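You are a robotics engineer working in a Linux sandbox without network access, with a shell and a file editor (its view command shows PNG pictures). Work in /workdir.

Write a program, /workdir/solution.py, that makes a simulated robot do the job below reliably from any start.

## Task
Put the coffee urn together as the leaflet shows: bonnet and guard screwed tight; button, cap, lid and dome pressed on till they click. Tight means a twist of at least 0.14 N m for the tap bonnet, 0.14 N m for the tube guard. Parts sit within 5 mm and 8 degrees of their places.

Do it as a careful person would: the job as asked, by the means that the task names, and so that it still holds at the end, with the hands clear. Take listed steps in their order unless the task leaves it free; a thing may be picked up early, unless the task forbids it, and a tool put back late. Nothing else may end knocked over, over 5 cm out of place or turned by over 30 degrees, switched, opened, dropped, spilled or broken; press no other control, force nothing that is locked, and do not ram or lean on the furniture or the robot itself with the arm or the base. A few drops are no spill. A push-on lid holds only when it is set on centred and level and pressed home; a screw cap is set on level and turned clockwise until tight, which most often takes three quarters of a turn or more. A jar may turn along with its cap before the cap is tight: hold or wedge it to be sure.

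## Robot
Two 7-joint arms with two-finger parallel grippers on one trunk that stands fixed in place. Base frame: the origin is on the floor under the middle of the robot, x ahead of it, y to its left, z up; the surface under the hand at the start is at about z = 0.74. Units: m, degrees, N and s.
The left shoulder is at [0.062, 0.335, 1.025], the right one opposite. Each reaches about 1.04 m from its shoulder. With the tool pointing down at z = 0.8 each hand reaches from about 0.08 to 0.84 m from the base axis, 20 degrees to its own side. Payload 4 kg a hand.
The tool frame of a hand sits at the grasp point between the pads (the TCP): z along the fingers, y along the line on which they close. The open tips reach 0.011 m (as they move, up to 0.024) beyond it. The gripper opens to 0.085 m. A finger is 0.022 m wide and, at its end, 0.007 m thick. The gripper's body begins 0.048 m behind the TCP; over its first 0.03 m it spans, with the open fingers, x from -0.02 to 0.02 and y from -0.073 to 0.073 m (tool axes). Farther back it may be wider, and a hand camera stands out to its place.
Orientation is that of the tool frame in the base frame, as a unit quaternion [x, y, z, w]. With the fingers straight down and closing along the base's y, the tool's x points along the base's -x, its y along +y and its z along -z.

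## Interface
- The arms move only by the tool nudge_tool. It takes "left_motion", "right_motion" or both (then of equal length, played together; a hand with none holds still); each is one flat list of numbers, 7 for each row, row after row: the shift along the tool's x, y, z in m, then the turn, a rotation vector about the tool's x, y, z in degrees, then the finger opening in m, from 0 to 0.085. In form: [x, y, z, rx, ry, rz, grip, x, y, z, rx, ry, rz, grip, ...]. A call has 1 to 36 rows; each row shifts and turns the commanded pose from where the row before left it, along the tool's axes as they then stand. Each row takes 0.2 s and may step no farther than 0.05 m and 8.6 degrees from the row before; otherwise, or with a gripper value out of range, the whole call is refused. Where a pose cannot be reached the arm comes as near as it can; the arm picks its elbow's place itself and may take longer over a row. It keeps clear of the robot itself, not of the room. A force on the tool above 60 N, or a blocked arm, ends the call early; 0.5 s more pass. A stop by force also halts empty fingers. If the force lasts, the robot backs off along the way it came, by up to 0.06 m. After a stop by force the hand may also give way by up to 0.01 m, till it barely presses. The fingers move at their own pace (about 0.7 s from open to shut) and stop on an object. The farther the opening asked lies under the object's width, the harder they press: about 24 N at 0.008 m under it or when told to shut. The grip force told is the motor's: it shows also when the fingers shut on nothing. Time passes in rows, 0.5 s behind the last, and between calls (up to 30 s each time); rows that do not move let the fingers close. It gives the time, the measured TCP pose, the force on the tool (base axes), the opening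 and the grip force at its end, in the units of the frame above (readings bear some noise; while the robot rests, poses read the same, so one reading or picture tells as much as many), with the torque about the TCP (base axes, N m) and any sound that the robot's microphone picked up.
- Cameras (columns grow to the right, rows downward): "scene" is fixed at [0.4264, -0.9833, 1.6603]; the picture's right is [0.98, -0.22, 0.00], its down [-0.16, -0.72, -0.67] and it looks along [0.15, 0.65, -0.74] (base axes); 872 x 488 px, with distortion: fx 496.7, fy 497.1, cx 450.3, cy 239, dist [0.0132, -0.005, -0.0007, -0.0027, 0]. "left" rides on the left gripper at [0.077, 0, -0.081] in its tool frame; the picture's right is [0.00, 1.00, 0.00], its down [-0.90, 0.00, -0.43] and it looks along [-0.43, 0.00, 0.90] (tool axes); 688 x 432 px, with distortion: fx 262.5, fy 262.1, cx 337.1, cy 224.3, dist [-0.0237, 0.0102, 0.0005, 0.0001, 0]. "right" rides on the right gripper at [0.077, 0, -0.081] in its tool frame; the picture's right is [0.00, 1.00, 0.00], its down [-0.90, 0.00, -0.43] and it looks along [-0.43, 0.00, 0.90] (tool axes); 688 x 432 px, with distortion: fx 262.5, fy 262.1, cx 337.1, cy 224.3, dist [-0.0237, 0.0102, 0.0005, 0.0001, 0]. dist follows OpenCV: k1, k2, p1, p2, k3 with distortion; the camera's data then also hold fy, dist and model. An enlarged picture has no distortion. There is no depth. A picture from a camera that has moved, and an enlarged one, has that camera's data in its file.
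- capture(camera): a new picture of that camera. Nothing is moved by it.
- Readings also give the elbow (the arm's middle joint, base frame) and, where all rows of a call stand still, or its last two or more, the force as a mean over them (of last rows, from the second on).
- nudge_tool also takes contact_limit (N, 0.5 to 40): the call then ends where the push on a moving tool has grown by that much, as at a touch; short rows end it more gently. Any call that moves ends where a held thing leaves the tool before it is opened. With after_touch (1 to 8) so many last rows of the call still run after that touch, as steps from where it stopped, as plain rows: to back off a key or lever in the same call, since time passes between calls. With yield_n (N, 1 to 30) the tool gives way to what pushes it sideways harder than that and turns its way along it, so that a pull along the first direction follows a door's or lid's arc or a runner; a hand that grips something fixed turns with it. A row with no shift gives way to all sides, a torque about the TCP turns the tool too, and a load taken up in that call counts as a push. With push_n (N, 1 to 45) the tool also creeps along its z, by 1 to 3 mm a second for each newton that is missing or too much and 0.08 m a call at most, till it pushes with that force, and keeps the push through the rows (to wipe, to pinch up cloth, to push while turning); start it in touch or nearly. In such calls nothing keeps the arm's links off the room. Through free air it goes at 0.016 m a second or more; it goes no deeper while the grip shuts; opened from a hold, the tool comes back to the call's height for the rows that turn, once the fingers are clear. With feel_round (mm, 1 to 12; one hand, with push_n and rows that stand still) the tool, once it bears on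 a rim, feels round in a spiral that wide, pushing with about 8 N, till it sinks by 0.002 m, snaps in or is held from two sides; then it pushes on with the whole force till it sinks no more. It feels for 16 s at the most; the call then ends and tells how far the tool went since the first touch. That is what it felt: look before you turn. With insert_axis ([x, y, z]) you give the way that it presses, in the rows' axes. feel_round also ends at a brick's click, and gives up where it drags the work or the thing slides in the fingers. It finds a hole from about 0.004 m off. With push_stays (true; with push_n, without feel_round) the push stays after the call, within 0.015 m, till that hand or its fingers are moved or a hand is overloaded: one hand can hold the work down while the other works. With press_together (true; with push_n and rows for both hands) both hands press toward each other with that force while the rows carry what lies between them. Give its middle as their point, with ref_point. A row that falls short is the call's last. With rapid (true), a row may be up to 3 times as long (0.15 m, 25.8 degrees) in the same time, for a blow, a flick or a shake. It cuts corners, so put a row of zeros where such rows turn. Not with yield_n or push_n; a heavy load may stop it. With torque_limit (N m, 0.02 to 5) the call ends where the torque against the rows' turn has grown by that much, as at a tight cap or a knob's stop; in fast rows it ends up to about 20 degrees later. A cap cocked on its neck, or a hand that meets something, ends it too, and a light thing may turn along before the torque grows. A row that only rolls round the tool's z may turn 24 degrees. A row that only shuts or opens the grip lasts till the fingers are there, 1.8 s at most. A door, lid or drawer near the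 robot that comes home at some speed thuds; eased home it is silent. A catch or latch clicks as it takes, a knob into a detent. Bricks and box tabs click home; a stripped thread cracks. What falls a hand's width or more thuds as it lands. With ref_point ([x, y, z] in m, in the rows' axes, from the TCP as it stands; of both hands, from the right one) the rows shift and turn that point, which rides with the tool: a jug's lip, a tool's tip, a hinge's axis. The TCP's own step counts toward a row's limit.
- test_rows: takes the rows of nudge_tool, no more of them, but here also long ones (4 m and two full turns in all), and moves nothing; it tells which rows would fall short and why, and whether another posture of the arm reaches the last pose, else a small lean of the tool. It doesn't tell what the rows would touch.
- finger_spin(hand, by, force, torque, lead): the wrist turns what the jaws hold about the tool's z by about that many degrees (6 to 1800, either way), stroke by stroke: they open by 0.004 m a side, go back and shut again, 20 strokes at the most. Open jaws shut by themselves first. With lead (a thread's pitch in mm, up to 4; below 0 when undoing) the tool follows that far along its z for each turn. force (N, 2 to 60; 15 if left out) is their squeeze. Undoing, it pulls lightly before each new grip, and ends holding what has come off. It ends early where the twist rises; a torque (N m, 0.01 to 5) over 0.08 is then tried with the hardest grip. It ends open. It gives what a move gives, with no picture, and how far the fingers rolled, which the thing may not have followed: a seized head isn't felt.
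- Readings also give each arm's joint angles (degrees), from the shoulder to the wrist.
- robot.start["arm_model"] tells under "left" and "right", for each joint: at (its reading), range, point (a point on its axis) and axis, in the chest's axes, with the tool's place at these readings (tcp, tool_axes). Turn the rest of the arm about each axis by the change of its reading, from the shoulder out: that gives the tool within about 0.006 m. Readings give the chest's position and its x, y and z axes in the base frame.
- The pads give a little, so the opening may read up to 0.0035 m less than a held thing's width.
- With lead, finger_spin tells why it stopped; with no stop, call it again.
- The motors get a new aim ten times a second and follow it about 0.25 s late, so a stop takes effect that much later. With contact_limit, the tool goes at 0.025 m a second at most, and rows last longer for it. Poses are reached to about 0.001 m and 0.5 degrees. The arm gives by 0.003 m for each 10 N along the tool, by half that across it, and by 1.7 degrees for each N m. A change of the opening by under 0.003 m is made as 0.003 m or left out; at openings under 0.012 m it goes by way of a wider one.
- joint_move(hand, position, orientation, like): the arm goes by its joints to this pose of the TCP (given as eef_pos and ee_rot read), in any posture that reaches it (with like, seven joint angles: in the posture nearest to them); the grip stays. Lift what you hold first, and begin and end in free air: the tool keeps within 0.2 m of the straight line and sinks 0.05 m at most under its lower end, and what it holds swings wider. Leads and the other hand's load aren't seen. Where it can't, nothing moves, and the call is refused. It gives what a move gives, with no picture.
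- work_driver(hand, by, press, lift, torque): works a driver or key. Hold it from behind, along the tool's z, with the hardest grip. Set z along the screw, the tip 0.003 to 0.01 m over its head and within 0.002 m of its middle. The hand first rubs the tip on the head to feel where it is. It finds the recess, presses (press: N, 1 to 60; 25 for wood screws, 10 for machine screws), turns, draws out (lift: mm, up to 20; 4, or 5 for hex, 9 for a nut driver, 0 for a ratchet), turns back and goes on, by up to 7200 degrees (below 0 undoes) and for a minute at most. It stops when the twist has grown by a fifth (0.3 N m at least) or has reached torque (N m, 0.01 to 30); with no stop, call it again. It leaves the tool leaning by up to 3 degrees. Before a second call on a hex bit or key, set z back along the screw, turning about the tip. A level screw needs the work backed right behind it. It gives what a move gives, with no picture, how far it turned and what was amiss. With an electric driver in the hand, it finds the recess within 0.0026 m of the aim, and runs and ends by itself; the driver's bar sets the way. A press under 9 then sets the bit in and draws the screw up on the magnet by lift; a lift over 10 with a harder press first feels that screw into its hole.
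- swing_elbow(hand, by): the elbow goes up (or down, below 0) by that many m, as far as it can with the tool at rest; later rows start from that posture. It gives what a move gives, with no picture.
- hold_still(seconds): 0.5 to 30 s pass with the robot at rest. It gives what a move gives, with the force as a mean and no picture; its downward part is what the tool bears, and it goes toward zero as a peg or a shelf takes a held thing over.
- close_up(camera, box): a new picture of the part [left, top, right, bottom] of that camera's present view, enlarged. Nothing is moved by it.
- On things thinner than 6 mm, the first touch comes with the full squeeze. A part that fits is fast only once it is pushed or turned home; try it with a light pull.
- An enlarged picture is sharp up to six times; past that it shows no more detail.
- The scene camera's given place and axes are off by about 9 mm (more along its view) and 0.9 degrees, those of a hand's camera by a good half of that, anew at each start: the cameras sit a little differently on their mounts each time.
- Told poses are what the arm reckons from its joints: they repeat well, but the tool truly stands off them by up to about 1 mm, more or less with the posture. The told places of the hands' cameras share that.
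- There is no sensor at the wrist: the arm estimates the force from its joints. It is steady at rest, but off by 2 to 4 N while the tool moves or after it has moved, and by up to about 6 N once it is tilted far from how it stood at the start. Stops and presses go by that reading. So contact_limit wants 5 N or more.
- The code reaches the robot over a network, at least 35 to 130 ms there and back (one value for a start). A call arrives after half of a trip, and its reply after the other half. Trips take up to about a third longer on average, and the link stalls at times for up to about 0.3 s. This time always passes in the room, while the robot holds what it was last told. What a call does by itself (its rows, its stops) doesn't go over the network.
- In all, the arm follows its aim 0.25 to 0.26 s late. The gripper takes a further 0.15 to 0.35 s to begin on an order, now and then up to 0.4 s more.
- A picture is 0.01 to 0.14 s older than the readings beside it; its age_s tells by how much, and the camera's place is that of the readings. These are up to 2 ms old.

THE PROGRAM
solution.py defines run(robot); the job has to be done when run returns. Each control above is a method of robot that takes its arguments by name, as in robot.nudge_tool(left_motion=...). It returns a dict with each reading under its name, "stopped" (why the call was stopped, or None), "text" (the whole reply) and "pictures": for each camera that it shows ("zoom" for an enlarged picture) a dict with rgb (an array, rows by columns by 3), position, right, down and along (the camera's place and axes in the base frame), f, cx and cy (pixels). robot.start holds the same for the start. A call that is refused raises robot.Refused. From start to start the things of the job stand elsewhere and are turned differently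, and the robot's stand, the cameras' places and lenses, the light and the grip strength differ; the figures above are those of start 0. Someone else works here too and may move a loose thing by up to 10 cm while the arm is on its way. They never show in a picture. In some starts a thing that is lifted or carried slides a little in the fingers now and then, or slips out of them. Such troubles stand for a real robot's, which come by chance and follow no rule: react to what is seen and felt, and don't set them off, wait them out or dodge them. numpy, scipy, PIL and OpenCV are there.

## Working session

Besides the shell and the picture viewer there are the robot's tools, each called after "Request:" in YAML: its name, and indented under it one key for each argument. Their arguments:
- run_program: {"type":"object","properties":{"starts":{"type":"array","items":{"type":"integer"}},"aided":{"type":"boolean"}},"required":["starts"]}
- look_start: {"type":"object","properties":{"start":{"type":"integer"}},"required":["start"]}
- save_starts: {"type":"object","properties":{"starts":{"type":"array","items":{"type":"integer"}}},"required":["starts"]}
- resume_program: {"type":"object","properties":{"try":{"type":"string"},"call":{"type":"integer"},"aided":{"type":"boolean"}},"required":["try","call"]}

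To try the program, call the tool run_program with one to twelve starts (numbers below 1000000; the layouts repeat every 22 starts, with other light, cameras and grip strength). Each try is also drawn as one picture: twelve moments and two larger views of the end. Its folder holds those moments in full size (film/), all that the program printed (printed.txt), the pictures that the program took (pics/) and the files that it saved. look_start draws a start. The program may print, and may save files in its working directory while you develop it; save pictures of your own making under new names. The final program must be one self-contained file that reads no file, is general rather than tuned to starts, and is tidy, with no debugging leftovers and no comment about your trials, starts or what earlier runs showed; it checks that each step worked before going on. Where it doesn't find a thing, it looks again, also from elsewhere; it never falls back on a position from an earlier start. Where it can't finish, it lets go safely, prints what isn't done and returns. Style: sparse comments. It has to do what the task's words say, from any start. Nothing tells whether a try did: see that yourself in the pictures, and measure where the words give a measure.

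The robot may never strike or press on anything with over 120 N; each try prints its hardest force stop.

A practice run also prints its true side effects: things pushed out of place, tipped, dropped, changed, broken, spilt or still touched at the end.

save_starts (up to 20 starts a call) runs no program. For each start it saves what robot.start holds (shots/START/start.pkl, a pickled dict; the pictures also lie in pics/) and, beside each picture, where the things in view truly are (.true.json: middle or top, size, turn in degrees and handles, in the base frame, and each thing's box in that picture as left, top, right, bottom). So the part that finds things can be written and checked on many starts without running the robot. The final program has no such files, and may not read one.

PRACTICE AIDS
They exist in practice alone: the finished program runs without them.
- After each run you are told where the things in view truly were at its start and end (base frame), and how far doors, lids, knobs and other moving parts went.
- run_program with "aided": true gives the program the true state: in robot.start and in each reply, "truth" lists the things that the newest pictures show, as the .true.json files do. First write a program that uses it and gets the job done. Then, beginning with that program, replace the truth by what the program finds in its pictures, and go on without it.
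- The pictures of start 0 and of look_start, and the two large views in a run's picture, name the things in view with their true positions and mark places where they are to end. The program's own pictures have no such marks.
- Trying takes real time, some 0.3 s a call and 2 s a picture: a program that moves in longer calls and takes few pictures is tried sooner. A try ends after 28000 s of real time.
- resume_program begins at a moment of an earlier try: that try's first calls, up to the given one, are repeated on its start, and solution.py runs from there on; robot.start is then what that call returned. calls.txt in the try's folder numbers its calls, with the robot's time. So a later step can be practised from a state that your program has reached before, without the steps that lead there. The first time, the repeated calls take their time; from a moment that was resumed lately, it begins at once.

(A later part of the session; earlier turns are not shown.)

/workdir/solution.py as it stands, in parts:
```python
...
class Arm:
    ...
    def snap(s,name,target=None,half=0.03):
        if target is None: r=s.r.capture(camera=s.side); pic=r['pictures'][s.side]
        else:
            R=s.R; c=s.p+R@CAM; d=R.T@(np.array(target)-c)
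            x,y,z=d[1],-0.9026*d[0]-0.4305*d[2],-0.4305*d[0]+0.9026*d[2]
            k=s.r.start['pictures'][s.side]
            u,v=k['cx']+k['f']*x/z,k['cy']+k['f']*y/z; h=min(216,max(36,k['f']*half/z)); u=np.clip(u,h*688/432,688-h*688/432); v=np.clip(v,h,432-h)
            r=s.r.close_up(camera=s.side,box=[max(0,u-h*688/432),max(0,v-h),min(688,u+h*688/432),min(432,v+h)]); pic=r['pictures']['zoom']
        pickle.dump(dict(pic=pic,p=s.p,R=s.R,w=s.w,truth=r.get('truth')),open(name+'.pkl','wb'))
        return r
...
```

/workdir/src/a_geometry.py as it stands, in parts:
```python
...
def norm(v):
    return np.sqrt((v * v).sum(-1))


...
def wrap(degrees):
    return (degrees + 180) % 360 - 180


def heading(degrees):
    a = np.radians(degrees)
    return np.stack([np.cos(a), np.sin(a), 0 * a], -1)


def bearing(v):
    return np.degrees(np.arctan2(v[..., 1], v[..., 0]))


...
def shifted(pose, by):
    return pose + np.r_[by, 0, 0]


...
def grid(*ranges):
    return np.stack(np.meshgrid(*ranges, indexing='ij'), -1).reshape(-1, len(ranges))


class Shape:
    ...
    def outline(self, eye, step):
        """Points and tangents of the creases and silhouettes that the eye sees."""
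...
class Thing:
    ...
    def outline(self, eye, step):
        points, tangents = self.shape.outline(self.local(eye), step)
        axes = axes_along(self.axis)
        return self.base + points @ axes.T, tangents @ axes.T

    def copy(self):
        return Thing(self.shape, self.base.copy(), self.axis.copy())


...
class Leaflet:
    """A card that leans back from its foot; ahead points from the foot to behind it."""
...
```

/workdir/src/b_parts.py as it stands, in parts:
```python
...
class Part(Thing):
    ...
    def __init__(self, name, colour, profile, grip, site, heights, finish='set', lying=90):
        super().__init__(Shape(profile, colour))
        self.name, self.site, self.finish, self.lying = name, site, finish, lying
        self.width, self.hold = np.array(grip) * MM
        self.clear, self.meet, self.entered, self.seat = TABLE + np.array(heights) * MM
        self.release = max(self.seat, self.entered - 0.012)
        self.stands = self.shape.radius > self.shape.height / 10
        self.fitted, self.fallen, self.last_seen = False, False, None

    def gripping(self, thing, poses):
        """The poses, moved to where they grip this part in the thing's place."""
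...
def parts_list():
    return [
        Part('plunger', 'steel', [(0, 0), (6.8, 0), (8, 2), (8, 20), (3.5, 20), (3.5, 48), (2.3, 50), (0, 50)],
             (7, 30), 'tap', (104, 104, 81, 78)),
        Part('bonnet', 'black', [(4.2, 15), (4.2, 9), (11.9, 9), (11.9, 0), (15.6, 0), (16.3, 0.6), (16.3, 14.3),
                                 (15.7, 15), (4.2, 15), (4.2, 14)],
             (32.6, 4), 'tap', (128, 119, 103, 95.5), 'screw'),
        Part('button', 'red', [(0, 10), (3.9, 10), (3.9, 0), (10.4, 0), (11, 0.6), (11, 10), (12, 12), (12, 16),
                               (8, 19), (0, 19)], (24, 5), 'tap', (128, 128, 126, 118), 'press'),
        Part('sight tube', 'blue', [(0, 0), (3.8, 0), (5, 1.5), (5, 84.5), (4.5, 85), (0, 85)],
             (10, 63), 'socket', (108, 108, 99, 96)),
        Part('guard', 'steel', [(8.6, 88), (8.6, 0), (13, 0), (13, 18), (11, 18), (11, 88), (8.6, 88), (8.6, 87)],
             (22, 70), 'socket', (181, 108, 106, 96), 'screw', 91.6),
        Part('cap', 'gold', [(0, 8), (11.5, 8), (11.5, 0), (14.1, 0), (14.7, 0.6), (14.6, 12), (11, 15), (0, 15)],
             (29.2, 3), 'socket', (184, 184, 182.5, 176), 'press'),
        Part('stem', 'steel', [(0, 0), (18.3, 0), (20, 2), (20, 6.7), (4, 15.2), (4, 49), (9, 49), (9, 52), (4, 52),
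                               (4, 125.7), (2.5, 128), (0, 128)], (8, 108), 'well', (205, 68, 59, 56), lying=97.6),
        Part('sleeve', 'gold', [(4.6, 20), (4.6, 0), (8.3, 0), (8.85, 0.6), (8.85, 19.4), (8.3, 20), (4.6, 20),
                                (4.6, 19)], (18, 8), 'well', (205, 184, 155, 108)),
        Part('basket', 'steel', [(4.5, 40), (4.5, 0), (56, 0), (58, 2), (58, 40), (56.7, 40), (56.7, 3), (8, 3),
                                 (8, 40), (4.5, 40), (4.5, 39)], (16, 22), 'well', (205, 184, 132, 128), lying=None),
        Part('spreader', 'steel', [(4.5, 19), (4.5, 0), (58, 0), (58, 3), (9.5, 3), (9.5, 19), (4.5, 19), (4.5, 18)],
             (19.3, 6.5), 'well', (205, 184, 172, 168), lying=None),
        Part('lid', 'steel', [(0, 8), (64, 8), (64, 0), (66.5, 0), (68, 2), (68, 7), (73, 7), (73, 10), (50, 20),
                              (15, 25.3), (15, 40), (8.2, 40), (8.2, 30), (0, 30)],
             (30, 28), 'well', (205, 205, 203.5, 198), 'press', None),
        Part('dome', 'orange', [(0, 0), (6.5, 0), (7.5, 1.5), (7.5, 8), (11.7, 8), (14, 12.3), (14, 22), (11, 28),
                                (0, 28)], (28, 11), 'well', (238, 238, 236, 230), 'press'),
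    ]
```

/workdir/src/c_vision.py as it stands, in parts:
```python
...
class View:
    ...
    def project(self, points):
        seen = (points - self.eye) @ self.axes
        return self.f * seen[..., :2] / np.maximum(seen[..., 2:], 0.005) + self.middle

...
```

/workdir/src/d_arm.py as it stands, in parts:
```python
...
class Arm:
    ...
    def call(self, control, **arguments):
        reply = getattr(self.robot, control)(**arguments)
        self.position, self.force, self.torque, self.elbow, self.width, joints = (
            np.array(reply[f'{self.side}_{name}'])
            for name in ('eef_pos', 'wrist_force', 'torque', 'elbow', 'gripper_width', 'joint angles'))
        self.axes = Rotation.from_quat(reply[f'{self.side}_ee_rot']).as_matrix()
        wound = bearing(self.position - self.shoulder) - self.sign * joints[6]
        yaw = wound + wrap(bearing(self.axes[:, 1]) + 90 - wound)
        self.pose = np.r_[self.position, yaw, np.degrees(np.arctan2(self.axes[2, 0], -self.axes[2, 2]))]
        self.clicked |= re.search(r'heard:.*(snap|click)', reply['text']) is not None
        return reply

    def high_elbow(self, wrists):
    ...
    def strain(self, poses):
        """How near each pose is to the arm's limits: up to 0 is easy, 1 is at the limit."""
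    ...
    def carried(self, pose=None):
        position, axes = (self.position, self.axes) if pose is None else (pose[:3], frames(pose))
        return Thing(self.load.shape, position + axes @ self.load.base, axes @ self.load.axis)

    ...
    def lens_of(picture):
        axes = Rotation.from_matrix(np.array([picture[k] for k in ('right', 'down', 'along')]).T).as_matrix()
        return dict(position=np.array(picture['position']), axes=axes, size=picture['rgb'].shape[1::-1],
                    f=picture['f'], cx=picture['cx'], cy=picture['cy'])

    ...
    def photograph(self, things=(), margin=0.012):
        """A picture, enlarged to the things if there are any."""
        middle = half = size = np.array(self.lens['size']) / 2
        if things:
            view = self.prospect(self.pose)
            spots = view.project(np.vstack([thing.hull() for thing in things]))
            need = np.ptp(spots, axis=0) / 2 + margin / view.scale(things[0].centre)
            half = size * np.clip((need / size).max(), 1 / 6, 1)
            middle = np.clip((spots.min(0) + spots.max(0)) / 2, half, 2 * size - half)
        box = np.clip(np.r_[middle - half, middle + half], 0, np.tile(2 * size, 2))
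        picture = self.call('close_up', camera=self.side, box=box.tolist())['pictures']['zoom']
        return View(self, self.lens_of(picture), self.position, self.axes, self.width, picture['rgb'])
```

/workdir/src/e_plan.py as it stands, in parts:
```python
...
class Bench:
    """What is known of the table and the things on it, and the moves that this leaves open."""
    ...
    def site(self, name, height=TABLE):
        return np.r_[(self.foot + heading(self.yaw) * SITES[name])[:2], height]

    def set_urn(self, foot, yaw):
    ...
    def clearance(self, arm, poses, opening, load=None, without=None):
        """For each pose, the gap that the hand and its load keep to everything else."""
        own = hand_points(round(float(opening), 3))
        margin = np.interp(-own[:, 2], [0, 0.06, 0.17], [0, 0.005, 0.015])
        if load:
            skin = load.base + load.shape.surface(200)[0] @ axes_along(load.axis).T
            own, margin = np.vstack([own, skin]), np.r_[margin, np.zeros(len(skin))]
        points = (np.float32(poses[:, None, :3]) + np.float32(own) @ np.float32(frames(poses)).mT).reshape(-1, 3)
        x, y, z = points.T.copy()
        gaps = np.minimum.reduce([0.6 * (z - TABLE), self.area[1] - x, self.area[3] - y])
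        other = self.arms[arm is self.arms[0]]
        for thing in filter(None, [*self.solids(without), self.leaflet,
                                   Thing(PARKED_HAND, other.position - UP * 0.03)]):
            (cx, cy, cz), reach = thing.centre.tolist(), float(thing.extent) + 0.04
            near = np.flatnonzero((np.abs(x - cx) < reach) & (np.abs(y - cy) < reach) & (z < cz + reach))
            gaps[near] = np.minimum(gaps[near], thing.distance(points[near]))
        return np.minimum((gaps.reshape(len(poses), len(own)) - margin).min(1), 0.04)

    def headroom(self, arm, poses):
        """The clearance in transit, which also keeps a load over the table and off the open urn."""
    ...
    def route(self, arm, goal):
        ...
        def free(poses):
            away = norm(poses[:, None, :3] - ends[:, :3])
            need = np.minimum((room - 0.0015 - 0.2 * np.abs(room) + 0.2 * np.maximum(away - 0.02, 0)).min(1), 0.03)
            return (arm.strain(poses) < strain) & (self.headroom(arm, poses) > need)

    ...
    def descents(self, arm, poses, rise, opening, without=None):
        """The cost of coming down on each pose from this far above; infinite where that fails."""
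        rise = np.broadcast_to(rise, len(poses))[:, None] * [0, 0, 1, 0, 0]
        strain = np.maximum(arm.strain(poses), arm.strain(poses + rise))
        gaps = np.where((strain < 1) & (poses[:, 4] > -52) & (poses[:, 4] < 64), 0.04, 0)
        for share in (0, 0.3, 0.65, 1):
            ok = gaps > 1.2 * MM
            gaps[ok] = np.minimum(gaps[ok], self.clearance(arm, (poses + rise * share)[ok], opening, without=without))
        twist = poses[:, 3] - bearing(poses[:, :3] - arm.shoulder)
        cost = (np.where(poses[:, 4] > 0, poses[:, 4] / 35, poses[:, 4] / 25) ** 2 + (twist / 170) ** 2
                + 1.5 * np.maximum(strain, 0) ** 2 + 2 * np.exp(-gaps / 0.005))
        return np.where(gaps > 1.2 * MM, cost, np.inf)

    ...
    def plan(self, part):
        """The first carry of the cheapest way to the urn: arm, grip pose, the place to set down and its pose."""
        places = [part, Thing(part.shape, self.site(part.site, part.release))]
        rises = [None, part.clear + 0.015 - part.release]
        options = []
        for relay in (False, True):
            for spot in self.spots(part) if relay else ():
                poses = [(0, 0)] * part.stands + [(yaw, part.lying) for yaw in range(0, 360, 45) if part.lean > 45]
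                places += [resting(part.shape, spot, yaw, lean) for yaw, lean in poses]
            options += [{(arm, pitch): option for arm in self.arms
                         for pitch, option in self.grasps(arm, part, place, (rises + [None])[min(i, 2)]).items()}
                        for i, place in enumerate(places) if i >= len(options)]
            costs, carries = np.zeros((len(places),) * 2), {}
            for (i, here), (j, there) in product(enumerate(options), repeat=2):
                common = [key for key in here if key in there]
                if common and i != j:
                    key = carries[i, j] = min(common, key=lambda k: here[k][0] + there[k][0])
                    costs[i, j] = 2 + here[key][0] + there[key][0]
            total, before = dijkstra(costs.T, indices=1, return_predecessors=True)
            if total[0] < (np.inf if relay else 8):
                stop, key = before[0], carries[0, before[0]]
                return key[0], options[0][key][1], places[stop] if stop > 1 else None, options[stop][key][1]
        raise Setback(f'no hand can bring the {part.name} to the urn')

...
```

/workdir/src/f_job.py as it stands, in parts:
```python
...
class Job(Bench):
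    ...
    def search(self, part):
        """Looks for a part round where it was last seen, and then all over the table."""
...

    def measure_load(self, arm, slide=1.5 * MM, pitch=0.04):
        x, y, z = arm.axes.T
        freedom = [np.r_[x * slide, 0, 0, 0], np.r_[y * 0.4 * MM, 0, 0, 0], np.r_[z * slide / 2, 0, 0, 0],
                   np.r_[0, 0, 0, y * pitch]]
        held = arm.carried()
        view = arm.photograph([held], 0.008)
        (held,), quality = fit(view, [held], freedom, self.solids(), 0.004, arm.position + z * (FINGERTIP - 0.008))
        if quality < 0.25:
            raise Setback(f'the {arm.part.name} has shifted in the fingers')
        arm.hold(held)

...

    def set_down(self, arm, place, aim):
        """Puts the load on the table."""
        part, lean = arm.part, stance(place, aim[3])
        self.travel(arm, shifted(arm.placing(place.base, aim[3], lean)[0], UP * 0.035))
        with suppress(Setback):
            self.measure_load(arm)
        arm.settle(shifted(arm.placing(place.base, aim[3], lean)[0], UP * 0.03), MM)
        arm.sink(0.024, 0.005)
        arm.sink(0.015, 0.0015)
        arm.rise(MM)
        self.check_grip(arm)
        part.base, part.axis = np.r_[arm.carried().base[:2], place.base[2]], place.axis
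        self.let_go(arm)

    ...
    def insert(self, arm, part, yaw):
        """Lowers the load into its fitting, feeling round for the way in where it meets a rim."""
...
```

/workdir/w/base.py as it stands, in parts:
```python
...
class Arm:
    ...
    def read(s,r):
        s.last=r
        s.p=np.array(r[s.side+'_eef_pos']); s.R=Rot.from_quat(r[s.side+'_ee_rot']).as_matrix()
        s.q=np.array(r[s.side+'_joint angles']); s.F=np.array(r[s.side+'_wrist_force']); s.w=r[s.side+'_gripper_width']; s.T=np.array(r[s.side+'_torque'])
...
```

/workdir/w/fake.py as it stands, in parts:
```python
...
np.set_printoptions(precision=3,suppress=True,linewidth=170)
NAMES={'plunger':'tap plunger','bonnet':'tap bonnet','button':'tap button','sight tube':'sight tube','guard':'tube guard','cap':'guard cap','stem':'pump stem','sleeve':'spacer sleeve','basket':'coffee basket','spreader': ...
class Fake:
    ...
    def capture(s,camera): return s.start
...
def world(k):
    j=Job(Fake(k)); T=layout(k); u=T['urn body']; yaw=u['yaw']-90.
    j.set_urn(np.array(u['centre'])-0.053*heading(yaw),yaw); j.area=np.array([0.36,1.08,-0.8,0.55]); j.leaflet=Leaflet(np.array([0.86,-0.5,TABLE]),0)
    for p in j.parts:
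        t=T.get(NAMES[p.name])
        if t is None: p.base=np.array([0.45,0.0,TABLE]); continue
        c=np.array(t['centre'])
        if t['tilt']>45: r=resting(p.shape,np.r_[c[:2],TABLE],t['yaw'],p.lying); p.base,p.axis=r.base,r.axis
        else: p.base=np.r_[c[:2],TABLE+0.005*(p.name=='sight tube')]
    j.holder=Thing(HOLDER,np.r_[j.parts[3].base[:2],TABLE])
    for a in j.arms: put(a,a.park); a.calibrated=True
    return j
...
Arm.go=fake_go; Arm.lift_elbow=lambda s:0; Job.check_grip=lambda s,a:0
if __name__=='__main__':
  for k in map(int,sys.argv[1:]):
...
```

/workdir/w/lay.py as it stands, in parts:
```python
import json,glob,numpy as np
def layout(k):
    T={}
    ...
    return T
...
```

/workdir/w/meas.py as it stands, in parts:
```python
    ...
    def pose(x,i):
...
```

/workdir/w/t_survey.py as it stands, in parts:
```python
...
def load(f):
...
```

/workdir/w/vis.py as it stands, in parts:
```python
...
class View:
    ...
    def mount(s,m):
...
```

```bash
cd /workdir; sed -i 's/self.stands = self.shape.radius > self.shape.height \/ 10/self.stands = bool(self.shape.radius > self.shape.height \/ 10)/' src/b_parts.py; python3 w/fake.py 0 1 2 3 4 5 6 7 8 9 > w/o1.txt 2>&1 & cd /workdir; sleep 1; python3 w/fake.py 10 11 12 13 14 15 16 17 18 19 > w/o2.txt 2>&1; wait; cat w/o1.txt w/o2.txt
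```

```text
0 t18 plun R10|bonn R10 [R15 135]|butt R10|sigh R10|guar R-30/60 R10 [R5 180]|cap R10|stem R0|slee R0|bask R10|spre R30|lid !!the right hand finds no free way|dome R0
1 t15 plun R10|bonn R0 [R5 180]|butt R0|sigh R0|guar R-40/50 [R10 172]|cap R0|stem R20|slee R10|bask R20|spre L30 L40|lid L40|dome L40
2 t14 plun R0|bonn R0 [R5 180]|butt R-10|sigh R0|guar L-30/60 !!the left hand finds no free way|cap R0|stem R10|slee R-10|bask !!the right hand finds no free way|spre L20|lid L20|dome L20
3 t23 plun R0|bonn R-10 [R5 180]|butt R0|sigh R0|guar R-40/50 [R5 180]|cap R0|stem R0|slee R0|bask R0|spre R40|lid R0|dome R0
4 t14 plun R0|bonn R0 [R5 180]|butt R-10|sigh R0|guar R-30/60 [R10 172]|cap R0|stem R10|slee R10|bask L10 L10|spre L10|lid L20|dome L20
5 t16 plun R20|bonn R10 [R15 120]|butt R10|sigh R10|guar R50/-40 [R5 180]|cap R10|stem R0|slee R0|bask R10 !!the right hand finds no free way|spre L10|lid L10|dome L10
6 t16 plun R-10|bonn R0 [R5 180]|butt R10|sigh R0|guar R-40/50 [R5 180]|cap R0|stem R10|slee R-10|bask R0|spre R20|lid R10|dome R10
7 t11 plun R0|bonn R-10 [R10 180]|butt R0|sigh R0|guar R-40/50 [R10 172]|cap R0|stem R20|slee R10|bask R20|spre R40|lid R20|dome R20
8 t19 plun R0|bonn R0 [R5 180]|butt R0|sigh R0|guar R0 R-30/60 [R10 172]|cap R0|stem R20|slee R10|bask !!the right hand finds no free way|spre L20|lid L20|dome L20
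9 t17 plun R-10|bonn R-10 [R5 180]|butt R-10|sigh R0|guar R-30/60 [R10 172]|cap R0|stem R10|slee R0|bask !!the right hand finds no free way|spre L20|lid L20|dome L20
10 t24 plun R20|bonn R20 [R20 90]|butt R20|sigh R10|guar R-30/60 [R15 60]|cap R10|stem R10|slee R0|bask L30 L10 !!the left hand finds no free way|spre L10|lid L10|dome L10
11 t17 plun R0|bonn R0 [R5 180]|butt R0|sigh R0|guar R0 R-40/50 [R5 180]|cap R0|stem R10|slee R-10|bask R20|spre R30|lid R10 !!the right hand finds no free way|dome R10
12 t17 plun R0|bonn R0 [R5 180]|butt R0|sigh R0|guar R-40/50 [R10 172]|cap R0|stem R20|slee R10|bask R20|spre L20 L30|lid L30|dome L30
13 t27 plun R0|bonn R0 [R5 180]|butt R0|sigh R0|guar R0 R-30/60 [R5 180]|cap R-10|stem R10|slee R-10|bask R20|spre R40|lid R10|dome R10
14 t20 plun R-10|bonn R0 [R5 180]|butt R-10|sigh R0|guar R-30/60 [R5 180]|cap R0|stem R0|slee R0|bask R20|spre L20 L30|lid !!the left hand finds no free way|dome R0
15 t24 plun L10|bonn R10 R10 !!the right hand finds no free way|butt R0|sigh R0|guar R-40/50 [R10 172]|cap R-10|stem R20|slee R10|bask R10|spre R40|lid !!the right hand finds no free way|dome R10
16 t14 plun R0|bonn R0 [R10 180]|butt R-10|sigh R0|guar R-10 R-30/60 [R10 172]|cap R10|stem R20|slee R10|bask !!the right hand finds no free way|spre L10|lid L20|dome L20
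17 t14 plun R40|bonn R40 !!no hand has room to turn the bonnet|butt R30|sigh R20|guar R60/-30 !!the hand has no room to fit the guard|cap R20|stem R20|slee R10|bask R10|spre R20|lid R10|dome R10
18 t11 plun R0|bonn R0 [R5 180]|butt R0|sigh R0|guar R0 R-40/50 [R10 172]|cap R0|stem R20|slee R10|bask R20|spre R40|lid R10|dome R10
19 t16 plun R20|bonn R10 [R15 165]|butt R20|sigh R0|guar R-30/60 [R5 180]|cap R0|stem R0|slee R0|bask R20|spre R40|lid R10 !!the right hand finds no free way|dome R0
```

```bash
cd /workdir; cat > w/t17.py <<'E'
import sys; sys.path.insert(0,'/workdir/w')
from fake import *
j=world(17)
for n,done in(('bonnet',1),('guard',4)):
  for p in j.parts[:done+1]: p.base,p.axis,p.fitted=j.site(p.site,p.seat),UP,True
  part=j.parts[done]; arm=j.arms[1]; print(n)
  for tilt in range(10,61,5):
    yaws = bearing(part.base - arm.shoulder) + np.arange(90, -91, -5.)
    poses = part.gripping(part, grid([0], [0], [0], yaws, [tilt])); poses = shifted(poses, UP*3*MM)
    st=np.maximum(arm.strain(poses),arm.strain(shifted(poses,UP*.03))); g=j.clearance(arm,poses,part.width+.012,without=part)
    print(tilt,''.join('r' if s>1 else ('x' if c<0.0012 else str(min(9,int(c*1000)))) for s,c in zip(st,g)))
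E
python3 w/t17.py
```

```text
bonnet
10 rrrrrrrrrrrrrrrrrrrrrrrrrrrrrrrrrrrrr
15 rrrrrrrrrrrrrrrrrrrrrrrrrrrrrrrrrrrrr
20 rrrrrrrrrrrrrrrrr532rrrrrrrrrrrrrrrrr
25 rrrrrrrrrrrxxx13xxxxxxxxxxrrrrrrrrrrr
30 rrrrrrrrr4xxxxxxxxxxxxxxxxxxrrrrrrrrr
35 rrrrrrrr95xxxxxxxxxxxxxxxxxxxrrrrrrrr
40 rrrrrrrr95xxxxxxxrrrxxxxxxxxxrrrrrrrr
45 rrrrrrr994xxxxxrrrrrrrxxxxxxxxrrrrrrr
50 rrrrrrr995xxxxxrrrrrrrxxxxxxxxrrrrrrr
55 rrrrrr9995xxxxxrrrrrrrxxxxxxxxxrrrrrr
60 rrrrrr9995xxxxxxrrrrrxxxxxxxxxxrrrrrr
guard
10 rrrrrrrrrrrrrrrrrrrrrrrrrrrrrrrrrrrrr
15 rrrrrrrrrrrrrx2479999999rrrrrrrrrrrrr
20 rrrrrrrrrxxxxxx3567999999866rrrrrrrrr
25 rrrrrrrxxxxxxxx13446789765431xrrrrrrr
30 rrrrrrxxxxxxxxxxx1123554311xxxxrrrrrr
35 rrrrrrxxxxxxxxxxxxxx1231xxxxxxxrrrrrr
40 rrrrrxxxxxxxxxxxxrrrxxxxxxxxxxxxrrrrr
45 rrrrrxxxxxxxxxxrrrrrrrxxxxxxxxxxrrrrr
50 rrrrrxxxxxxxxxxrrrrrrrxxxxxxxxxxrrrrr
55 rrrrxxxxxxxxxxxrrrrrrrxxxxxxxxxxxrrrr
60 rrrrxxxxxxxxxxxxrrrrrxxxxxxxxxxxxrrrr
```

```bash
cd /workdir; cat > w/t_route.py <<'E'
import sys; sys.path.insert(0,'/workdir/w')
src=open('/workdir/w/fake.py').read().replace("if __name__=='__main__':","""
_r=Bench.route
def route(s,arm,goal):
    try: return _r(s,arm,goal)
    except Setback:
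        e=np.array([arm.pose,goal]); print('FAIL',arm.side,e,s.headroom(arm,e),arm.strain(e),'up',[s.headroom(arm,shifted(e,UP*h)) for h in(.03,.06,.1,.16)],[arm.strain(shifted(e,UP*h)) for h in(.06,.16,.24)]); raise
Bench.route=route
if 1:""")
exec(src)
E
python3 w/t_route.py 0 2 15
```

```text
FAIL right [[  0.585  -0.223   1.002 -33.273  30.   ]
 [  0.509   0.165   0.833  48.197  10.   ]] [0.04  0.025] [-0.271 -0.335] up [array([0.04 , 0.025]), array([0.04 , 0.025]), array([0.04 , 0.025]), array([0.04 , 0.011])] [array([-0.62 , -0.337]), array([-0.704,  0.248]), array([-0.079,  0.871])]
0 t15 plun R10|bonn R10 [R15 135]|butt R10|sigh R10|guar R-30/60 R10 [R5 180]|cap R10|stem R0|slee R0|bask R10|spre R30|lid !!the right hand finds no free way|dome R0
FAIL left [[  0.543   0.158   0.812  88.    -30.   ]
 [  0.484  -0.371   0.866 -28.509  61.6  ]] [0.026 0.021] [-0.07   0.413] up [array([0.04 , 0.027]), array([0.04 , 0.005]), array([ 0.04 , -0.014]), array([ 0.04 , -0.015])] [array([-0.321,  0.413]), array([-0.813,  0.413]), array([-0.683,  0.413])]
FAIL right [[  0.646  -0.083   1.003 143.234 -10.   ]
 [  0.647   0.119   0.828  22.78   10.   ]] [0.04  0.016] [0.232 0.651] up [array([0.04 , 0.021]), array([0.04 , 0.025]), array([0.04 , 0.025]), array([0.04 , 0.025])] [array([0.703, 0.853]), array([2.012, 1.372]), array([2.488, 1.934])]
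2 t11 plun R0|bonn R0 [R5 180]|butt R-10|sigh R0|guar L-30/60 !!the left hand finds no free way|cap R0|stem R10|slee R-10|bask !!the right hand finds no free way|spre L20|lid L20|dome L20
FAIL right [[  0.579   0.179   0.809  44.834  10.   ]
 [  0.512  -0.138   0.912 -22.662  10.   ]] [0.024 0.015] [ 0.36  -0.173] up [array([0.025, 0.04 ]), array([0.025, 0.04 ]), array([0.025, 0.04 ]), array([0.025, 0.04 ])] [array([ 0.539, -0.562]), array([ 1.025, -0.857]), array([ 1.567, -0.359])]
FAIL right [[  0.694  -0.144   1.002 -28.551  40.   ]
 [  0.487   0.294   0.834 101.227  30.   ]] [0.038 0.025] [-0.345  0.071] up [array([0.04 , 0.024]), array([ 0.04 , -0.006]), array([ 0.04 , -0.015]), array([ 0.04 , -0.015])] [array([-0.623,  0.236]), array([-0.071,  0.705]), array([0.768, 1.238])]
15 t21 plun L10|bonn R10 R10 !!the right hand finds no free way|butt R0|sigh R0|guar R-40/50 [R10 172]|cap R-10|stem R20|slee R10|bask R10|spre R40|lid !!the right hand finds no free way|dome R10
```

```bash
cd /workdir; python3 - <<'E'
p='src/e_plan.py'; s=open(p).read()
s=s.replace(".min(1), 0.03)",".min(1), 0.023)")
s=s.replace("costs[i, j] = 2 + here[key][0] + there[key][0]","costs[i, j] = 2 + here[key][0] + there[key][0] * (2.5 if j == 1 else 1)")
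s=s.replace("(np.inf if relay else 8)","(np.inf if relay else 6)")
s=s.replace("+ 1.5 * np.maximum(strain, 0) ** 2 + 2 * np.exp(-gaps / 0.005))","+ 1.5 * np.maximum(strain, 0) ** 2 + 2 * np.exp(-gaps / 0.004)\n                + (np.maximum(-arm.sign * poses[:, 1] - 0.05, 0) / 0.12) ** 2)")
open(p,'w').write(s)
E
python3 w/t_route.py 0 1 2 3 4 5 6 7 8 9 > w/o1.txt 2>&1 & cd /workdir; sleep 1; python3 w/t_route.py 10 11 12 13 14 15 16 17 18 19 > w/o2.txt 2>&1; wait; cat w/o1.txt w/o2.txt
```

```text
0 t15 plun R10|bonn R10 [R15 135]|butt R20|sigh R10|guar R-30/60 R10 [R5 180]|cap R10|stem R0|slee R0|bask R10|spre L10 L30|lid L30|dome L30
1 t15 plun R10|bonn R0 [R5 180]|butt R0|sigh R0|guar R-40/50 R0 [R10 172]|cap R0|stem R20|slee R10|bask R20|spre L30 L0 L0 L0 L0|lid L0 L40|dome L40
2 t15 plun R0|bonn R0 [R5 180]|butt R-10|sigh R0|guar L-30/60 L10 [L5 180]|cap R0 R0|stem R10|slee R-10|bask R10|spre L0 L20|lid L20|dome L20
3 t14 plun R0|bonn R-10 [R5 180]|butt R0|sigh R0|guar R-40/50 R0 [R5 180]|cap R0|stem R0|slee R0|bask R0|spre L10 L30|lid L30|dome L30
4 t13 plun R0|bonn R0 [R5 180]|butt R-10|sigh R0|guar R-30/60 R0 [R10 172]|cap R0|stem R10|slee R10|bask L10 L10|spre L10|lid L20|dome L20
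5 t12 plun R20|bonn R10 [R15 120]|butt R10|sigh R10|guar R60/-30 R10 [R5 180]|cap R10|stem R0|slee R0|bask R10|spre L0 L10|lid L10|dome L10
6 t11 plun R-10|bonn R0 [R5 180]|butt R10|sigh R0|guar R-40/50 R0 [R5 180]|cap R0|stem R10|slee R-10|bask R0|spre R20|lid R10|dome R10
7 t26 plun R0|bonn R-10 [R5 180]|butt R0|sigh R0|guar R-30/60 R0 [R10 172]|cap R0|stem R20|slee R10|bask R20|spre L10 L40|lid L40|dome L40
8 t28 plun L0|bonn R0 R0 [R5 180]|butt R0|sigh R0|guar R0 R-30/60 R0 [R10 172]|cap R0|stem R20|slee R10|bask L10 L20|spre L20|lid L20|dome L20
9 t24 plun R-10|bonn R-10 [R5 180]|butt R-10|sigh R0|guar R-30/60 R0 [R10 172]|cap R0|stem R10|slee R0|bask L10 L10|spre L20|lid L20|dome L20
10 t15 plun R20|bonn R20 [R20 90]|butt R20|sigh R10|guar R-30/60 R20 [R15 60]|cap R10|stem R10|slee R0|bask L30 L10|spre L10|lid L10|dome L10
11 t18 plun R0|bonn R0 [R5 180]|butt R0|sigh R0|guar R0 R-40/50 R0 [R5 180]|cap R0|stem R10|slee R-10|bask R20|spre L10 L30|lid L30|dome R-10 R10
12 t19 plun R0|bonn R0 [R5 180]|butt R0|sigh R0|guar R-40/50 R0 [R10 172]|cap R0|stem R20|slee R10|bask L10 L20 L20 L20 L20|spre L30|lid L30|dome L30
13 t23 plun R0|bonn R0 [R5 180]|butt R0|sigh R0|guar R0 R0 R-30/60 R10 [R5 180]|cap R-10|stem R10|slee R-10|bask R20|spre L0 L30|lid L40|dome L40
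14 t19 plun R-10|bonn R0 [R5 180]|butt R-10|sigh R0|guar R-30/60 R0 [R5 180]|cap R0|stem R0|slee R0|bask R20|spre L20 L30|lid L30|dome L30
15 t22 plun R-10|bonn R10 [R5 180]|butt R0|sigh R0|guar R-40/50 R0 [R10 172]|cap R-10|stem R20|slee R10|bask R10|spre L0 L30|lid L30|dome L30
16 t24 plun R0|bonn R0 [R5 180]|butt R-10|sigh R0|guar R-10 R-30/60 R0 [R10 172]|cap R10|stem R20|slee R10|bask L0 L10|spre L10|lid L20|dome L20
17 t25 plun R40|bonn R40 !!no hand has room to turn the bonnet|butt R30|sigh R20|guar R60/-30 R20 [R25 52]|cap R20|stem R20|slee R10|bask R10|spre R20|lid R10|dome R10
18 t18 plun R0|bonn R0 [R5 180]|butt R0|sigh R0|guar R0 R0 R-40/50 R0 [R10 172]|cap R0|stem R20|slee R10|bask R20|spre R40|lid R10|dome R10
19 t14 plun R20|bonn R10 [R15 165]|butt R20|sigh R0|guar R40/-50 R10 [R5 180]|cap R0|stem R0|slee R0|bask L20 L10|spre L10|lid L20|dome R0 R0
```

```bash
cd /workdir; sed -i 's/Thing(PARKED_HAND, other.position - UP \* 0.03)/Thing(PARKED_HAND, other.park[:3] - UP * 0.03)/' src/e_plan.py
python3 w/t_route.py 0 1 2 3 4 5 6 7 8 9 > w/o1.txt 2>&1 & cd /workdir; sleep 1; python3 w/t_route.py 10 11 12 13 14 15 16 17 18 19 > w/o2.txt 2>&1; wait; cat w/o1.txt w/o2.txt | sed 's/|/ /g'
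cat > w/debug.py <<'E'


# ================================================================ practice hooks
import pickle as _pk, time as _time, os as _os, traceback as _tb, resource as _res, json as _json
np.set_printoptions(precision=1, suppress=True, linewidth=200)
_NAMES={'plunger':'tap plunger','bonnet':'tap bonnet','button':'tap button','sight tube':'sight tube','guard':'tube guard','cap':'guard cap','stem':'pump stem','sleeve':'spacer sleeve','basket':'coffee basket','spreader':'spreader plate','lid':'urn lid','dome':'lid dome'}
_S=dict(n=0,truth={},job=None,clock=0,pic=0,part=None,ctx='')
_logf=open('log.txt','w',buffering=1)
def _log(*a): print('%d t%.0f'%(_S['n'],_S['clock']),*a,file=_logf)
_print=print
def print(*a,**k):
    _print(*a,**k)
    if 'file' not in k: _log('PRINT',*a)
def _mm(v): return (np.array(v)-[0,0,TABLE])*1000
_call=Arm.call
def _c(self,control,**kw):
    r=_call(self,control,**kw); _S['n']+=1; _S['clock']=r.get('clock',0)
    for t in r.get('truth') or []:
        o=_S['truth'].get(t['name']); _S['truth'][t['name']]=t
        if o and (norm(np.array(o['centre'])-t['centre'])>0.004 or abs(o['tilt']-t['tilt'])>3) and not(_S['part'] and _NAMES[_S['part'].name]==t['name'] and self.load): _log('   TRUTH moved',t['name'],_mm(o['centre']),o['yaw'],o['tilt'],'->',_mm(t['centre']),t['yaw'],t['tilt'])
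    notes=[l for l in r['text'].split('\n') if l.strip() and not l.startswith(('left_','right_','chest','clock')) and control not in('capture','close_up') and 'truth' not in l[:8]]
    m=kw.get(self.side+'_motion'); o={k:v for k,v in kw.items() if not k.endswith('_motion') and k not in('box','camera','hand')}
    if control not in('capture','close_up'):
        _log('    .',self.side[0],control[:5],len(m)//7 if m else '',o or '',_mm(self.position),self.pose[3:],'F',self.force,'Tz%.2f'%self.torque[2],'w%.1f'%(self.width*1000),('b%.1f'%((self.carried().base[2]-TABLE)*1000) if self.load else ''),' | '.join(notes)[:200])
    return r
Arm.call=_c
def _true(name):
    t=_S['truth'].get(_NAMES[name]); return t
def _err(thing,name):
    t=_true(name)
    return 'no truth' if not t else 'err %s tilt %.1f/%s'%((thing.centre-t['centre'])*1000,thing.lean,t['tilt'])
def _uerr(job):
    u=_S['truth'].get('urn body')
    if not u: return ''
    c=np.array(u['centre'])-0.053*heading(u['yaw']-90.); return 'urn err %s %.1f'%((job.foot-c)[:2]*1000,wrap(job.yaw-u['yaw']+90))
_fit=fit
_os.makedirs('fits',exist_ok=True)
def fit(view,things,freedom,others=(),reach=0.0,pivot=None,*a,**k):
    out=_fit(view,things,freedom,others,reach,pivot,*a,**k); _S['pic']+=1
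    name='fits/%03d_%s_%s'%(_S['pic'],_S['part'].name.split()[-1] if _S['part'] else '',_S['ctx'])
    _log('  fit',name,'q%.2f'%out[1],'shift',(out[0][0].centre-things[0].centre)*1000,'turn %.1f'%np.degrees(np.arccos(np.clip(out[0][0].axis@things[0].axis,-1,1))))
    im=cv2.cvtColor(view.rgb,4).copy()
    for q in view.project(view.outline(out[0],others,7)[0]): cv2.circle(im,tuple(np.int32(np.clip(q,-999,9999)*16)),16,(255,0,255),-1,16,4)
    cv2.putText(im,name[5:]+' %.2f'%out[1],(4,22),0,0.8,(0,255,255),2); cv2.imwrite(name+'.jpg',im)
    key=lambda t:(t.shape.profile,t.shape.colour,t.base,t.axis)
    _pk.dump(dict(png=cv2.imencode('.png',view.rgb)[1],told=view.told,f=view.f,middle=view.middle,mount=view.arm.mount,p=view.arm.position,R=view.arm.axes,w=view.arm.width,things=[key(t) for t in things],others=[key(t) for t in others],freedom=freedom,reach=reach,pivot=pivot,out=[key(t) for t in out[0]],q=out[1],truth=dict(_S['truth'])),open(name+'.pkl','wb'))
    return out
def _wrap(name,after=None):
    f=getattr(Job,name)
    def g(self,*a,**k):
        _S['job']=self; old=_S['ctx']; _S['ctx']=name
        if name=='install': _S['part']=a[0]
        _log('>',name,*[getattr(x,'name',getattr(x,'side',x if isinstance(x,str) else '')) for x in a]); t0=_time.process_time()
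        try:
            r=f(self,*a,**k)
            if after: _log('<',name,after(self,r,*a),'cpu%.1f'%(_time.process_time()-t0))
            return r
        finally: _S['ctx']=old
    setattr(Job,name,g)
def _state(j):
    d=dict(area=j.area,foot=j.foot,yaw=j.yaw,leaflet=(j.leaflet.foot,bearing(j.leaflet.axes[:,0])),holder=j.holder and j.holder.base,mounts=[a.mount for a in j.arms],parts=[(p.base,p.axis,p.fitted,p.fallen,p.last_seen) for p in j.parts])
    _pk.dump(d,open('state_%d.pkl'%_S['n'],'wb')); return 'STATE %d'%_S['n']
def _sv(j,r): return _state(j)+' '+_uerr(j)+' area %s '%(j.area*1000)+' '.join('%s:%s'%(p.name[:4],'-' if p.base is None or not _true(p.name) else '%.0f'%(1000*norm(p.centre-_true(p.name)['centre']))) for p in j.parts)+' mounts %s'%[np.r_[a.mount[:3]*1000,np.degrees(a.mount[3:])] for a in j.arms]
_wrap('survey',_sv); _wrap('install',lambda j,r,p:_state(j))
_wrap('locate',lambda j,r,arm,p:_err(p,p.name)); _wrap('sight',lambda j,r,*a:_uerr(j)); _wrap('measure_load',lambda j,r,arm,*a:_err(arm.carried(),arm.part.name))
_wrap('plan',lambda j,r,p:'%s %s %s %s'%(r[0].side,r[1][3:],r[2] and _mm(r[2].base),r[3][3:]))
_wrap('search',lambda j,r,p:_err(p,p.name)); _wrap('inspect',lambda j,r,arm,p:_err(p,p.name))
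for _n in('insert','press','tighten','set_down','let_go','pick'): _wrap(_n)
_run=run
def run(robot):
    if RESUME:
        def survey(j):
            d=_pk.load(open(RESUME,'rb')); j.area=d['area']; j.leaflet=Leaflet(*d['leaflet']); j.holder=None if d['holder'] is None else Thing(HOLDER,d['holder'])
            for a,m in zip(j.arms,d['mounts']): a.mount,a.calibrated,a.opening=m,True,min(0.085,float(a.width))
            for p,s in zip(j.parts,d['parts']): p.base,p.axis,p.fitted,p.fallen,p.last_seen=s
            j.set_urn(d['foot'],d['yaw']); done=[p for p in j.parts if p.fitted]; inst=j.install
            j.install=lambda p: None if any(p is q for q in done) else inst(p)
        Job.survey=survey
    try: _run(robot)
    except BaseException: _log(_tb.format_exc()); raise
    finally: _print('calls %d, robot time %.0f, cpu %.0f, mem %.0f MB'%(_S['n'],_S['clock'],_time.process_time(),_res.getrusage(0).ru_maxrss/1024))
E
cat > w/build.py <<'E'
"""build.py [final] | [resume state file]"""
import sys,glob
s=''.join(open(f).read() for f in sorted(glob.glob('/workdir/src/*.py')))
if sys.argv[1:]!=['final']: s+='\nRESUME=%r\n'%(sys.argv[1] if sys.argv[1:] else None)+open('/workdir/w/debug.py').read()
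compile(s,'solution.py','exec'); open('/workdir/solution.py','w').write(s); print(len(s.split('\n')),'lines')
E
python3 w/build.py
```

```text
0 t11 plun R10 bonn R10 [R15 135] butt R20 sigh R10 guar R-30/60 R10 [R5 180] cap R10 stem R0 slee R0 bask R10 spre L10 R0 lid R10 dome R0
1 t11 plun R10 bonn R0 [R5 180] butt R0 sigh R0 guar R-40/50 R0 [R10 172] cap R0 stem R20 slee R10 bask R20 spre L30 R20 lid L0 R20 dome R20
2 t9 plun R0 bonn R0 [R5 180] butt R-10 sigh R0 guar L-40/50 R0 [R10 172] cap R0 stem R10 slee R-10 bask R10 spre L20 lid L20 dome R10
3 t11 plun R0 bonn R-10 [R5 180] butt R0 sigh R0 guar R-40/50 R0 [R5 180] cap R0 stem R0 slee R0 bask R0 spre L10 R0 lid R0 dome R0
4 t11 plun R0 bonn R0 [R5 180] butt R-10 sigh R0 guar R-30/60 L0 [R10 172] cap R0 stem R10 slee R10 bask L10 spre L10 lid L20 dome L20
5 t11 plun R20 bonn R10 [R15 120] butt R10 sigh R10 guar R60/-30 R10 [R5 180] cap R10 stem R0 slee R0 bask L10 spre L10 lid L10 dome R0
6 t11 plun R-10 bonn R0 [R5 180] butt R10 sigh R0 guar R-40/50 R0 [R5 180] cap R0 stem R10 slee R-10 bask R0 spre R20 lid R10 dome R10
7 t11 plun R0 bonn R-10 [R5 180] butt R0 sigh R0 guar R-30/60 R0 [R10 172] cap R0 stem R20 slee R10 bask R20 spre L10 R20 lid R20 dome R20
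8 t12 plun L0 bonn R0 [R5 180] butt R0 sigh R0 guar R0 R-30/60 R0 [R10 172] cap R0 stem R20 slee R10 bask L10 R10 spre L20 lid L20 dome R10
9 t13 plun R-10 bonn R-10 [R5 180] butt R-10 sigh R0 guar R-30/60 R0 [R10 172] cap R0 stem R10 slee R0 bask L10 spre L20 lid L20 dome R10
10 t10 plun R20 bonn R20 [R20 90] butt R20 sigh R10 guar R-30/60 R20 [R15 60] cap R10 stem R10 slee R0 bask L20 spre L10 lid L10 dome R0
11 t13 plun R0 bonn R0 [R5 180] butt R0 sigh R0 guar R0 L-30/60 R0 [R5 180] cap R0 stem R10 slee R-10 bask R20 spre L10 R10 lid R10 dome R10
12 t11 plun R0 bonn R0 [R5 180] butt R0 sigh R0 guar R-40/50 R0 [R10 172] cap R0 stem R20 slee R10 bask L10 R10 spre L30 lid L0 R10 dome R20
13 t18 plun R0 bonn R0 [R5 180] butt R0 sigh R0 guar R0 L-30/60 R10 [R5 180] cap R-10 stem R10 slee R-10 bask R20 spre L0 R0 lid R10 dome R10
14 t18 plun R-10 bonn R0 [R5 180] butt R-10 sigh R0 guar R-30/60 R0 [R5 180] cap R0 stem R0 slee R0 bask R20 spre L20 R0 lid R10 dome R0
15 t12 plun R-10 bonn R10 [R5 180] butt R0 sigh R0 guar R-40/50 R0 [R10 172] cap R-10 stem R20 slee R10 bask R10 spre L0 R10 lid L0 R10 dome R10
16 t11 plun R0 bonn R0 [L5 180] butt R-10 sigh R0 guar R-10 R-30/60 L0 [R10 172] cap R10 stem R20 slee R10 bask L10 spre L10 lid L20 dome L20
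17 t11 plun R40 bonn R40 !!no hand has room to turn the bonnet butt R30 sigh R20 guar R60/-30 R20 [R25 52] cap R20 stem R20 slee R10 bask R10 spre R20 lid R10 dome R10
18 t13 plun R0 bonn R0 [R5 180] butt R0 sigh R0 guar R0 L-30/60 R0 [R10 172] cap R0 stem R20 slee R10 bask R20 spre L30 lid R10 dome R10
19 t10 plun R20 bonn R10 [R15 165] butt R20 sigh R0 guar R40/-50 R10 [R5 180] cap R0 stem R0 slee R0 bask L20 R0 spre L10 lid R10 dome R0
1435 lines
```

Request:
run_program:
  starts: [4]
  aided: true

```text
start 4: the program crashed; ended at 0 s after 1 calls; force stops 0; side effects: none; picture: runs/012_start4/film.png
truly, at the start (base frame, m): urn body middle [0.58, -0.05, 0.842], turned -90.0 degrees; tap plunger middle [0.389, 0.062, 0.765], turned -100.0 degrees; sight tube middle [0.668, -0.364, 0.787], turned -68.0 degrees; pump stem middle [0.565, -0.242, 0.804], turned 37.0 degrees; spacer sleeve middle [0.461, -0.388, 0.75], turned 93.0 degrees; coffee basket middle [0.738, 0.172, 0.76], turned 107.0 degrees; spreader plate middle [0.63, 0.359, 0.749], turned 82.0 degrees; tap bonnet middle [0.672, -0.258, 0.747], turned -95.0 degrees; tap button middle [0.455, -0.207, 0.749], turned 115.0 degrees; tube guard middle [0.54, -0.488, 0.752], turned -64.0 degrees; guard cap middle [0.542, -0.355, 0.747], turned -140.0 degrees; urn lid middle [0.472, 0.292, 0.76], turned 177.0 degrees; lid dome middle [0.387, -0.094, 0.754], turned -17.0 degrees; tube holder middle [0.668, -0.364, 0.751], turned -68.0 degrees
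truly, at the end (base frame, m): urn body middle [0.58, -0.05, 0.842], turned -90.0 degrees; tap plunger middle [0.389, 0.062, 0.765], turned -100.0 degrees; sight tube middle [0.668, -0.364, 0.787], turned -68.0 degrees; pump stem middle [0.565, -0.242, 0.804], turned 37.0 degrees; spacer sleeve middle [0.461, -0.388, 0.75], turned 93.0 degrees; coffee basket middle [0.738, 0.172, 0.76], turned 107.0 degrees; spreader plate middle [0.63, 0.359, 0.749], turned 82.0 degrees; tap bonnet middle [0.672, -0.258, 0.747], turned -95.0 degrees; tap button middle [0.455, -0.207, 0.749], turned 115.0 degrees; tube guard middle [0.54, -0.488, 0.752], turned -64.0 degrees; guard cap middle [0.542, -0.355, 0.747], turned -140.0 degrees; urn lid middle [0.472, 0.292, 0.76], turned 177.0 degrees; lid dome middle [0.387, -0.094, 0.754], turned -17.0 degrees; tube holder middle [0.668, -0.364, 0.751], turned -68.0 degrees
calls 0, robot time 0, cpu 1, mem 96 MB
Traceback (most recent call last):
  File "solution.py", line 1432, in run
    try: _run(robot)
         ~~~~^^^^^^^
  File "solution.py", line 1341, in run
    job = Job(robot)
  File "solution.py", line 822, in __init__
    self.arms, self.parts = [Arm(robot, 'left'), Arm(robot, 'right')], parts_list()
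                             ~~~^^^^^^^^^^^^^^^
  File "solution.py", line 694, in __init__
    self.lens = self.lens_of(self.call('capture', camera=side)['pictures'][side])
                             ~~~~~~~~~^^^^^^^^^^^^^^^^^^^^^^^^
  File "solution.py", line 1370, in _c
    r=_call(self,control,**kw); _S['n']+=1; _S['clock']=r.get('clock',0)
  File "solution.py", line 700, in call
    self.position, self.force, self.torque, self.elbow, self.width, joints = (
    ^^^^^^^^^^^^^^^^^^^^^^^^^^^^^^^^^^^^^^^^^^^^^^^^^^^^^^^^^^^^^^^^^^^^^^
  File "solution.py", line 701, in <genexpr>
    np.array(reply[f'{self.side}_{name}'])
             ~~~~~^^^^^^^^^^^^^^^^^^^^^^^
KeyError: 'left_eef_pos'
```

```bash
cd /workdir; python3 - <<'E'
p='src/d_arm.py'; s=open(p).read()
s=s.replace('''        self.lens = self.lens_of(self.call('capture', camera=side)['pictures'][side])
''','''        self.read(robot.start)
        self.lens = self.lens_of(robot.capture(camera=side)['pictures'][side])
''')
s=s.replace('''        reply = getattr(self.robot, control)(**arguments)
        self.position,''','''        reply = getattr(self.robot, control)(**arguments)
        self.read(reply)
        self.clicked |= re.search(r'heard:.*(snap|click)', reply['text']) is not None
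        return reply

    def read(self, reply):
        self.position,''')
s=s.replace('''self.axes[2, 2]))]
        self.clicked |= re.search(r'heard:.*(snap|click)', reply['text']) is not None
        return reply
''','''self.axes[2, 2]))]
''')
s=s.replace("self.call('close_up', camera=self.side, box=box.tolist())","self.robot.close_up(camera=self.side, box=box.tolist())")
open(p,'w').write(s)
p='w/debug.py'; s=open(p).read()
s=s.replace('''def _c(self,control,**kw):
    r=_call(self,control,**kw); _S['n']+=1; _S['clock']=r.get('clock',0)
    for t in r.get('truth') or []:
        o=_S['truth'].get(t['name']); _S['truth'][t['name']]=t
        if o and (norm(np.array(o['centre'])-t['centre'])>0.004 or abs(o['tilt']-t['tilt'])>3) and not(_S['part'] and _NAMES[_S['part'].name]==t['name'] and self.load): _log('   TRUTH moved',t['name'],_mm(o['centre']),o['yaw'],o['tilt'],'->',_mm(t['centre']),t['yaw'],t['tilt'])
''','''class _Robot:
    def __init__(s,robot): s.robot,s.start,s.Refused=robot,robot.start,robot.Refused
    def __getattr__(s,name):
        def f(**kw):
            _S['n']+=1
            try: r=getattr(s.robot,name)(**kw)
            except s.Refused as e: _log('REFUSED',name,str(e)[:200]); raise
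            _S['clock']=r.get('clock',_S['clock'])
            for t in r.get('truth') or []:
                o=_S['truth'].get(t['name']); _S['truth'][t['name']]=t
                if o and (norm(np.array(o['centre'])-t['centre'])>0.004 or abs(o['tilt']-t['tilt'])>3) and not(_S['part'] and _NAMES[_S['part'].name]==t['name'] and _S['part'].base is None): _log('   TRUTH moved',t['name'],_mm(o['centre']),o['yaw'],o['tilt'],'->',_mm(t['centre']),t['yaw'],t['tilt'])
            return r
        return f
def _c(self,control,**kw):
    r=_call(self,control,**kw)
''').replace("try: _run(robot)","try: _run(_Robot(robot))")
open(p,'w').write(s)
E
python3 w/build.py
```

```text
1449 lines
```

Request:
run_program:
  starts: [4]
  aided: true

```text
start 4: the program ran to its end; ended at 396 s after 279 calls; force stops 0; side effects: none; picture: runs/013_start4/film.png
truly, at the start (base frame, m): urn body middle [0.58, -0.05, 0.842], turned -90.0 degrees; tap plunger middle [0.389, 0.062, 0.765], turned -100.0 degrees; sight tube middle [0.668, -0.364, 0.787], turned -68.0 degrees; pump stem middle [0.565, -0.242, 0.804], turned 37.0 degrees; spacer sleeve middle [0.461, -0.388, 0.75], turned 93.0 degrees; coffee basket middle [0.738, 0.172, 0.76], turned 107.0 degrees; spreader plate middle [0.63, 0.359, 0.749], turned 82.0 degrees; tap bonnet middle [0.672, -0.258, 0.747], turned -95.0 degrees; tap button middle [0.455, -0.207, 0.749], turned 115.0 degrees; tube guard middle [0.54, -0.488, 0.752], turned -64.0 degrees; guard cap middle [0.542, -0.355, 0.747], turned -140.0 degrees; urn lid middle [0.472, 0.292, 0.76], turned 177.0 degrees; lid dome middle [0.387, -0.094, 0.754], turned -17.0 degrees; tube holder middle [0.668, -0.364, 0.751], turned -68.0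 degrees
truly, at the end (base frame, m): urn body middle [0.571, -0.05, 0.842], turned -101.0 degrees; tap plunger middle [0.454, -0.027, 0.843], turned -125.0 degrees; sight tube middle [0.668, -0.364, 0.787], turned -68.0 degrees; pump stem middle [0.565, -0.242, 0.804], turned 37.0 degrees; spacer sleeve middle [0.461, -0.388, 0.75], turned 93.0 degrees; coffee basket middle [0.738, 0.172, 0.76], turned 107.0 degrees; spreader plate middle [0.63, 0.359, 0.749], turned 82.0 degrees; tap bonnet middle [0.454, -0.028, 0.843], turned -80.0 degrees; tap button middle [0.455, -0.207, 0.749], turned 115.0 degrees; tube guard middle [0.54, -0.488, 0.752], turned -64.0 degrees; guard cap middle [0.542, -0.355, 0.747], turned -140.0 degrees; urn lid middle [0.472, 0.292, 0.76], turned 177.0 degrees; lid dome middle [0.387, -0.094, 0.754], turned -17.0 degrees; tube holder middle [0.668, -0.364, 0.751], turned -68.0 degrees
Trying again: the bonnet does not come tight.
Trying again: the urn is not where it was.
Trying again: the urn is not where it was.
Trying again: the urn is not where it was.
Trying again: the urn is not where it was.
Trying again: the urn is not where it was.
Trying again: the urn is not where it was.
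Trying again: the urn is not where it was.
Trying again: the urn is not where it was.
Trying again: the urn is not where it was.
Not done: the bonnet could not be fitted.
calls 279, robot time 396, cpu 24, mem 380 MB
```

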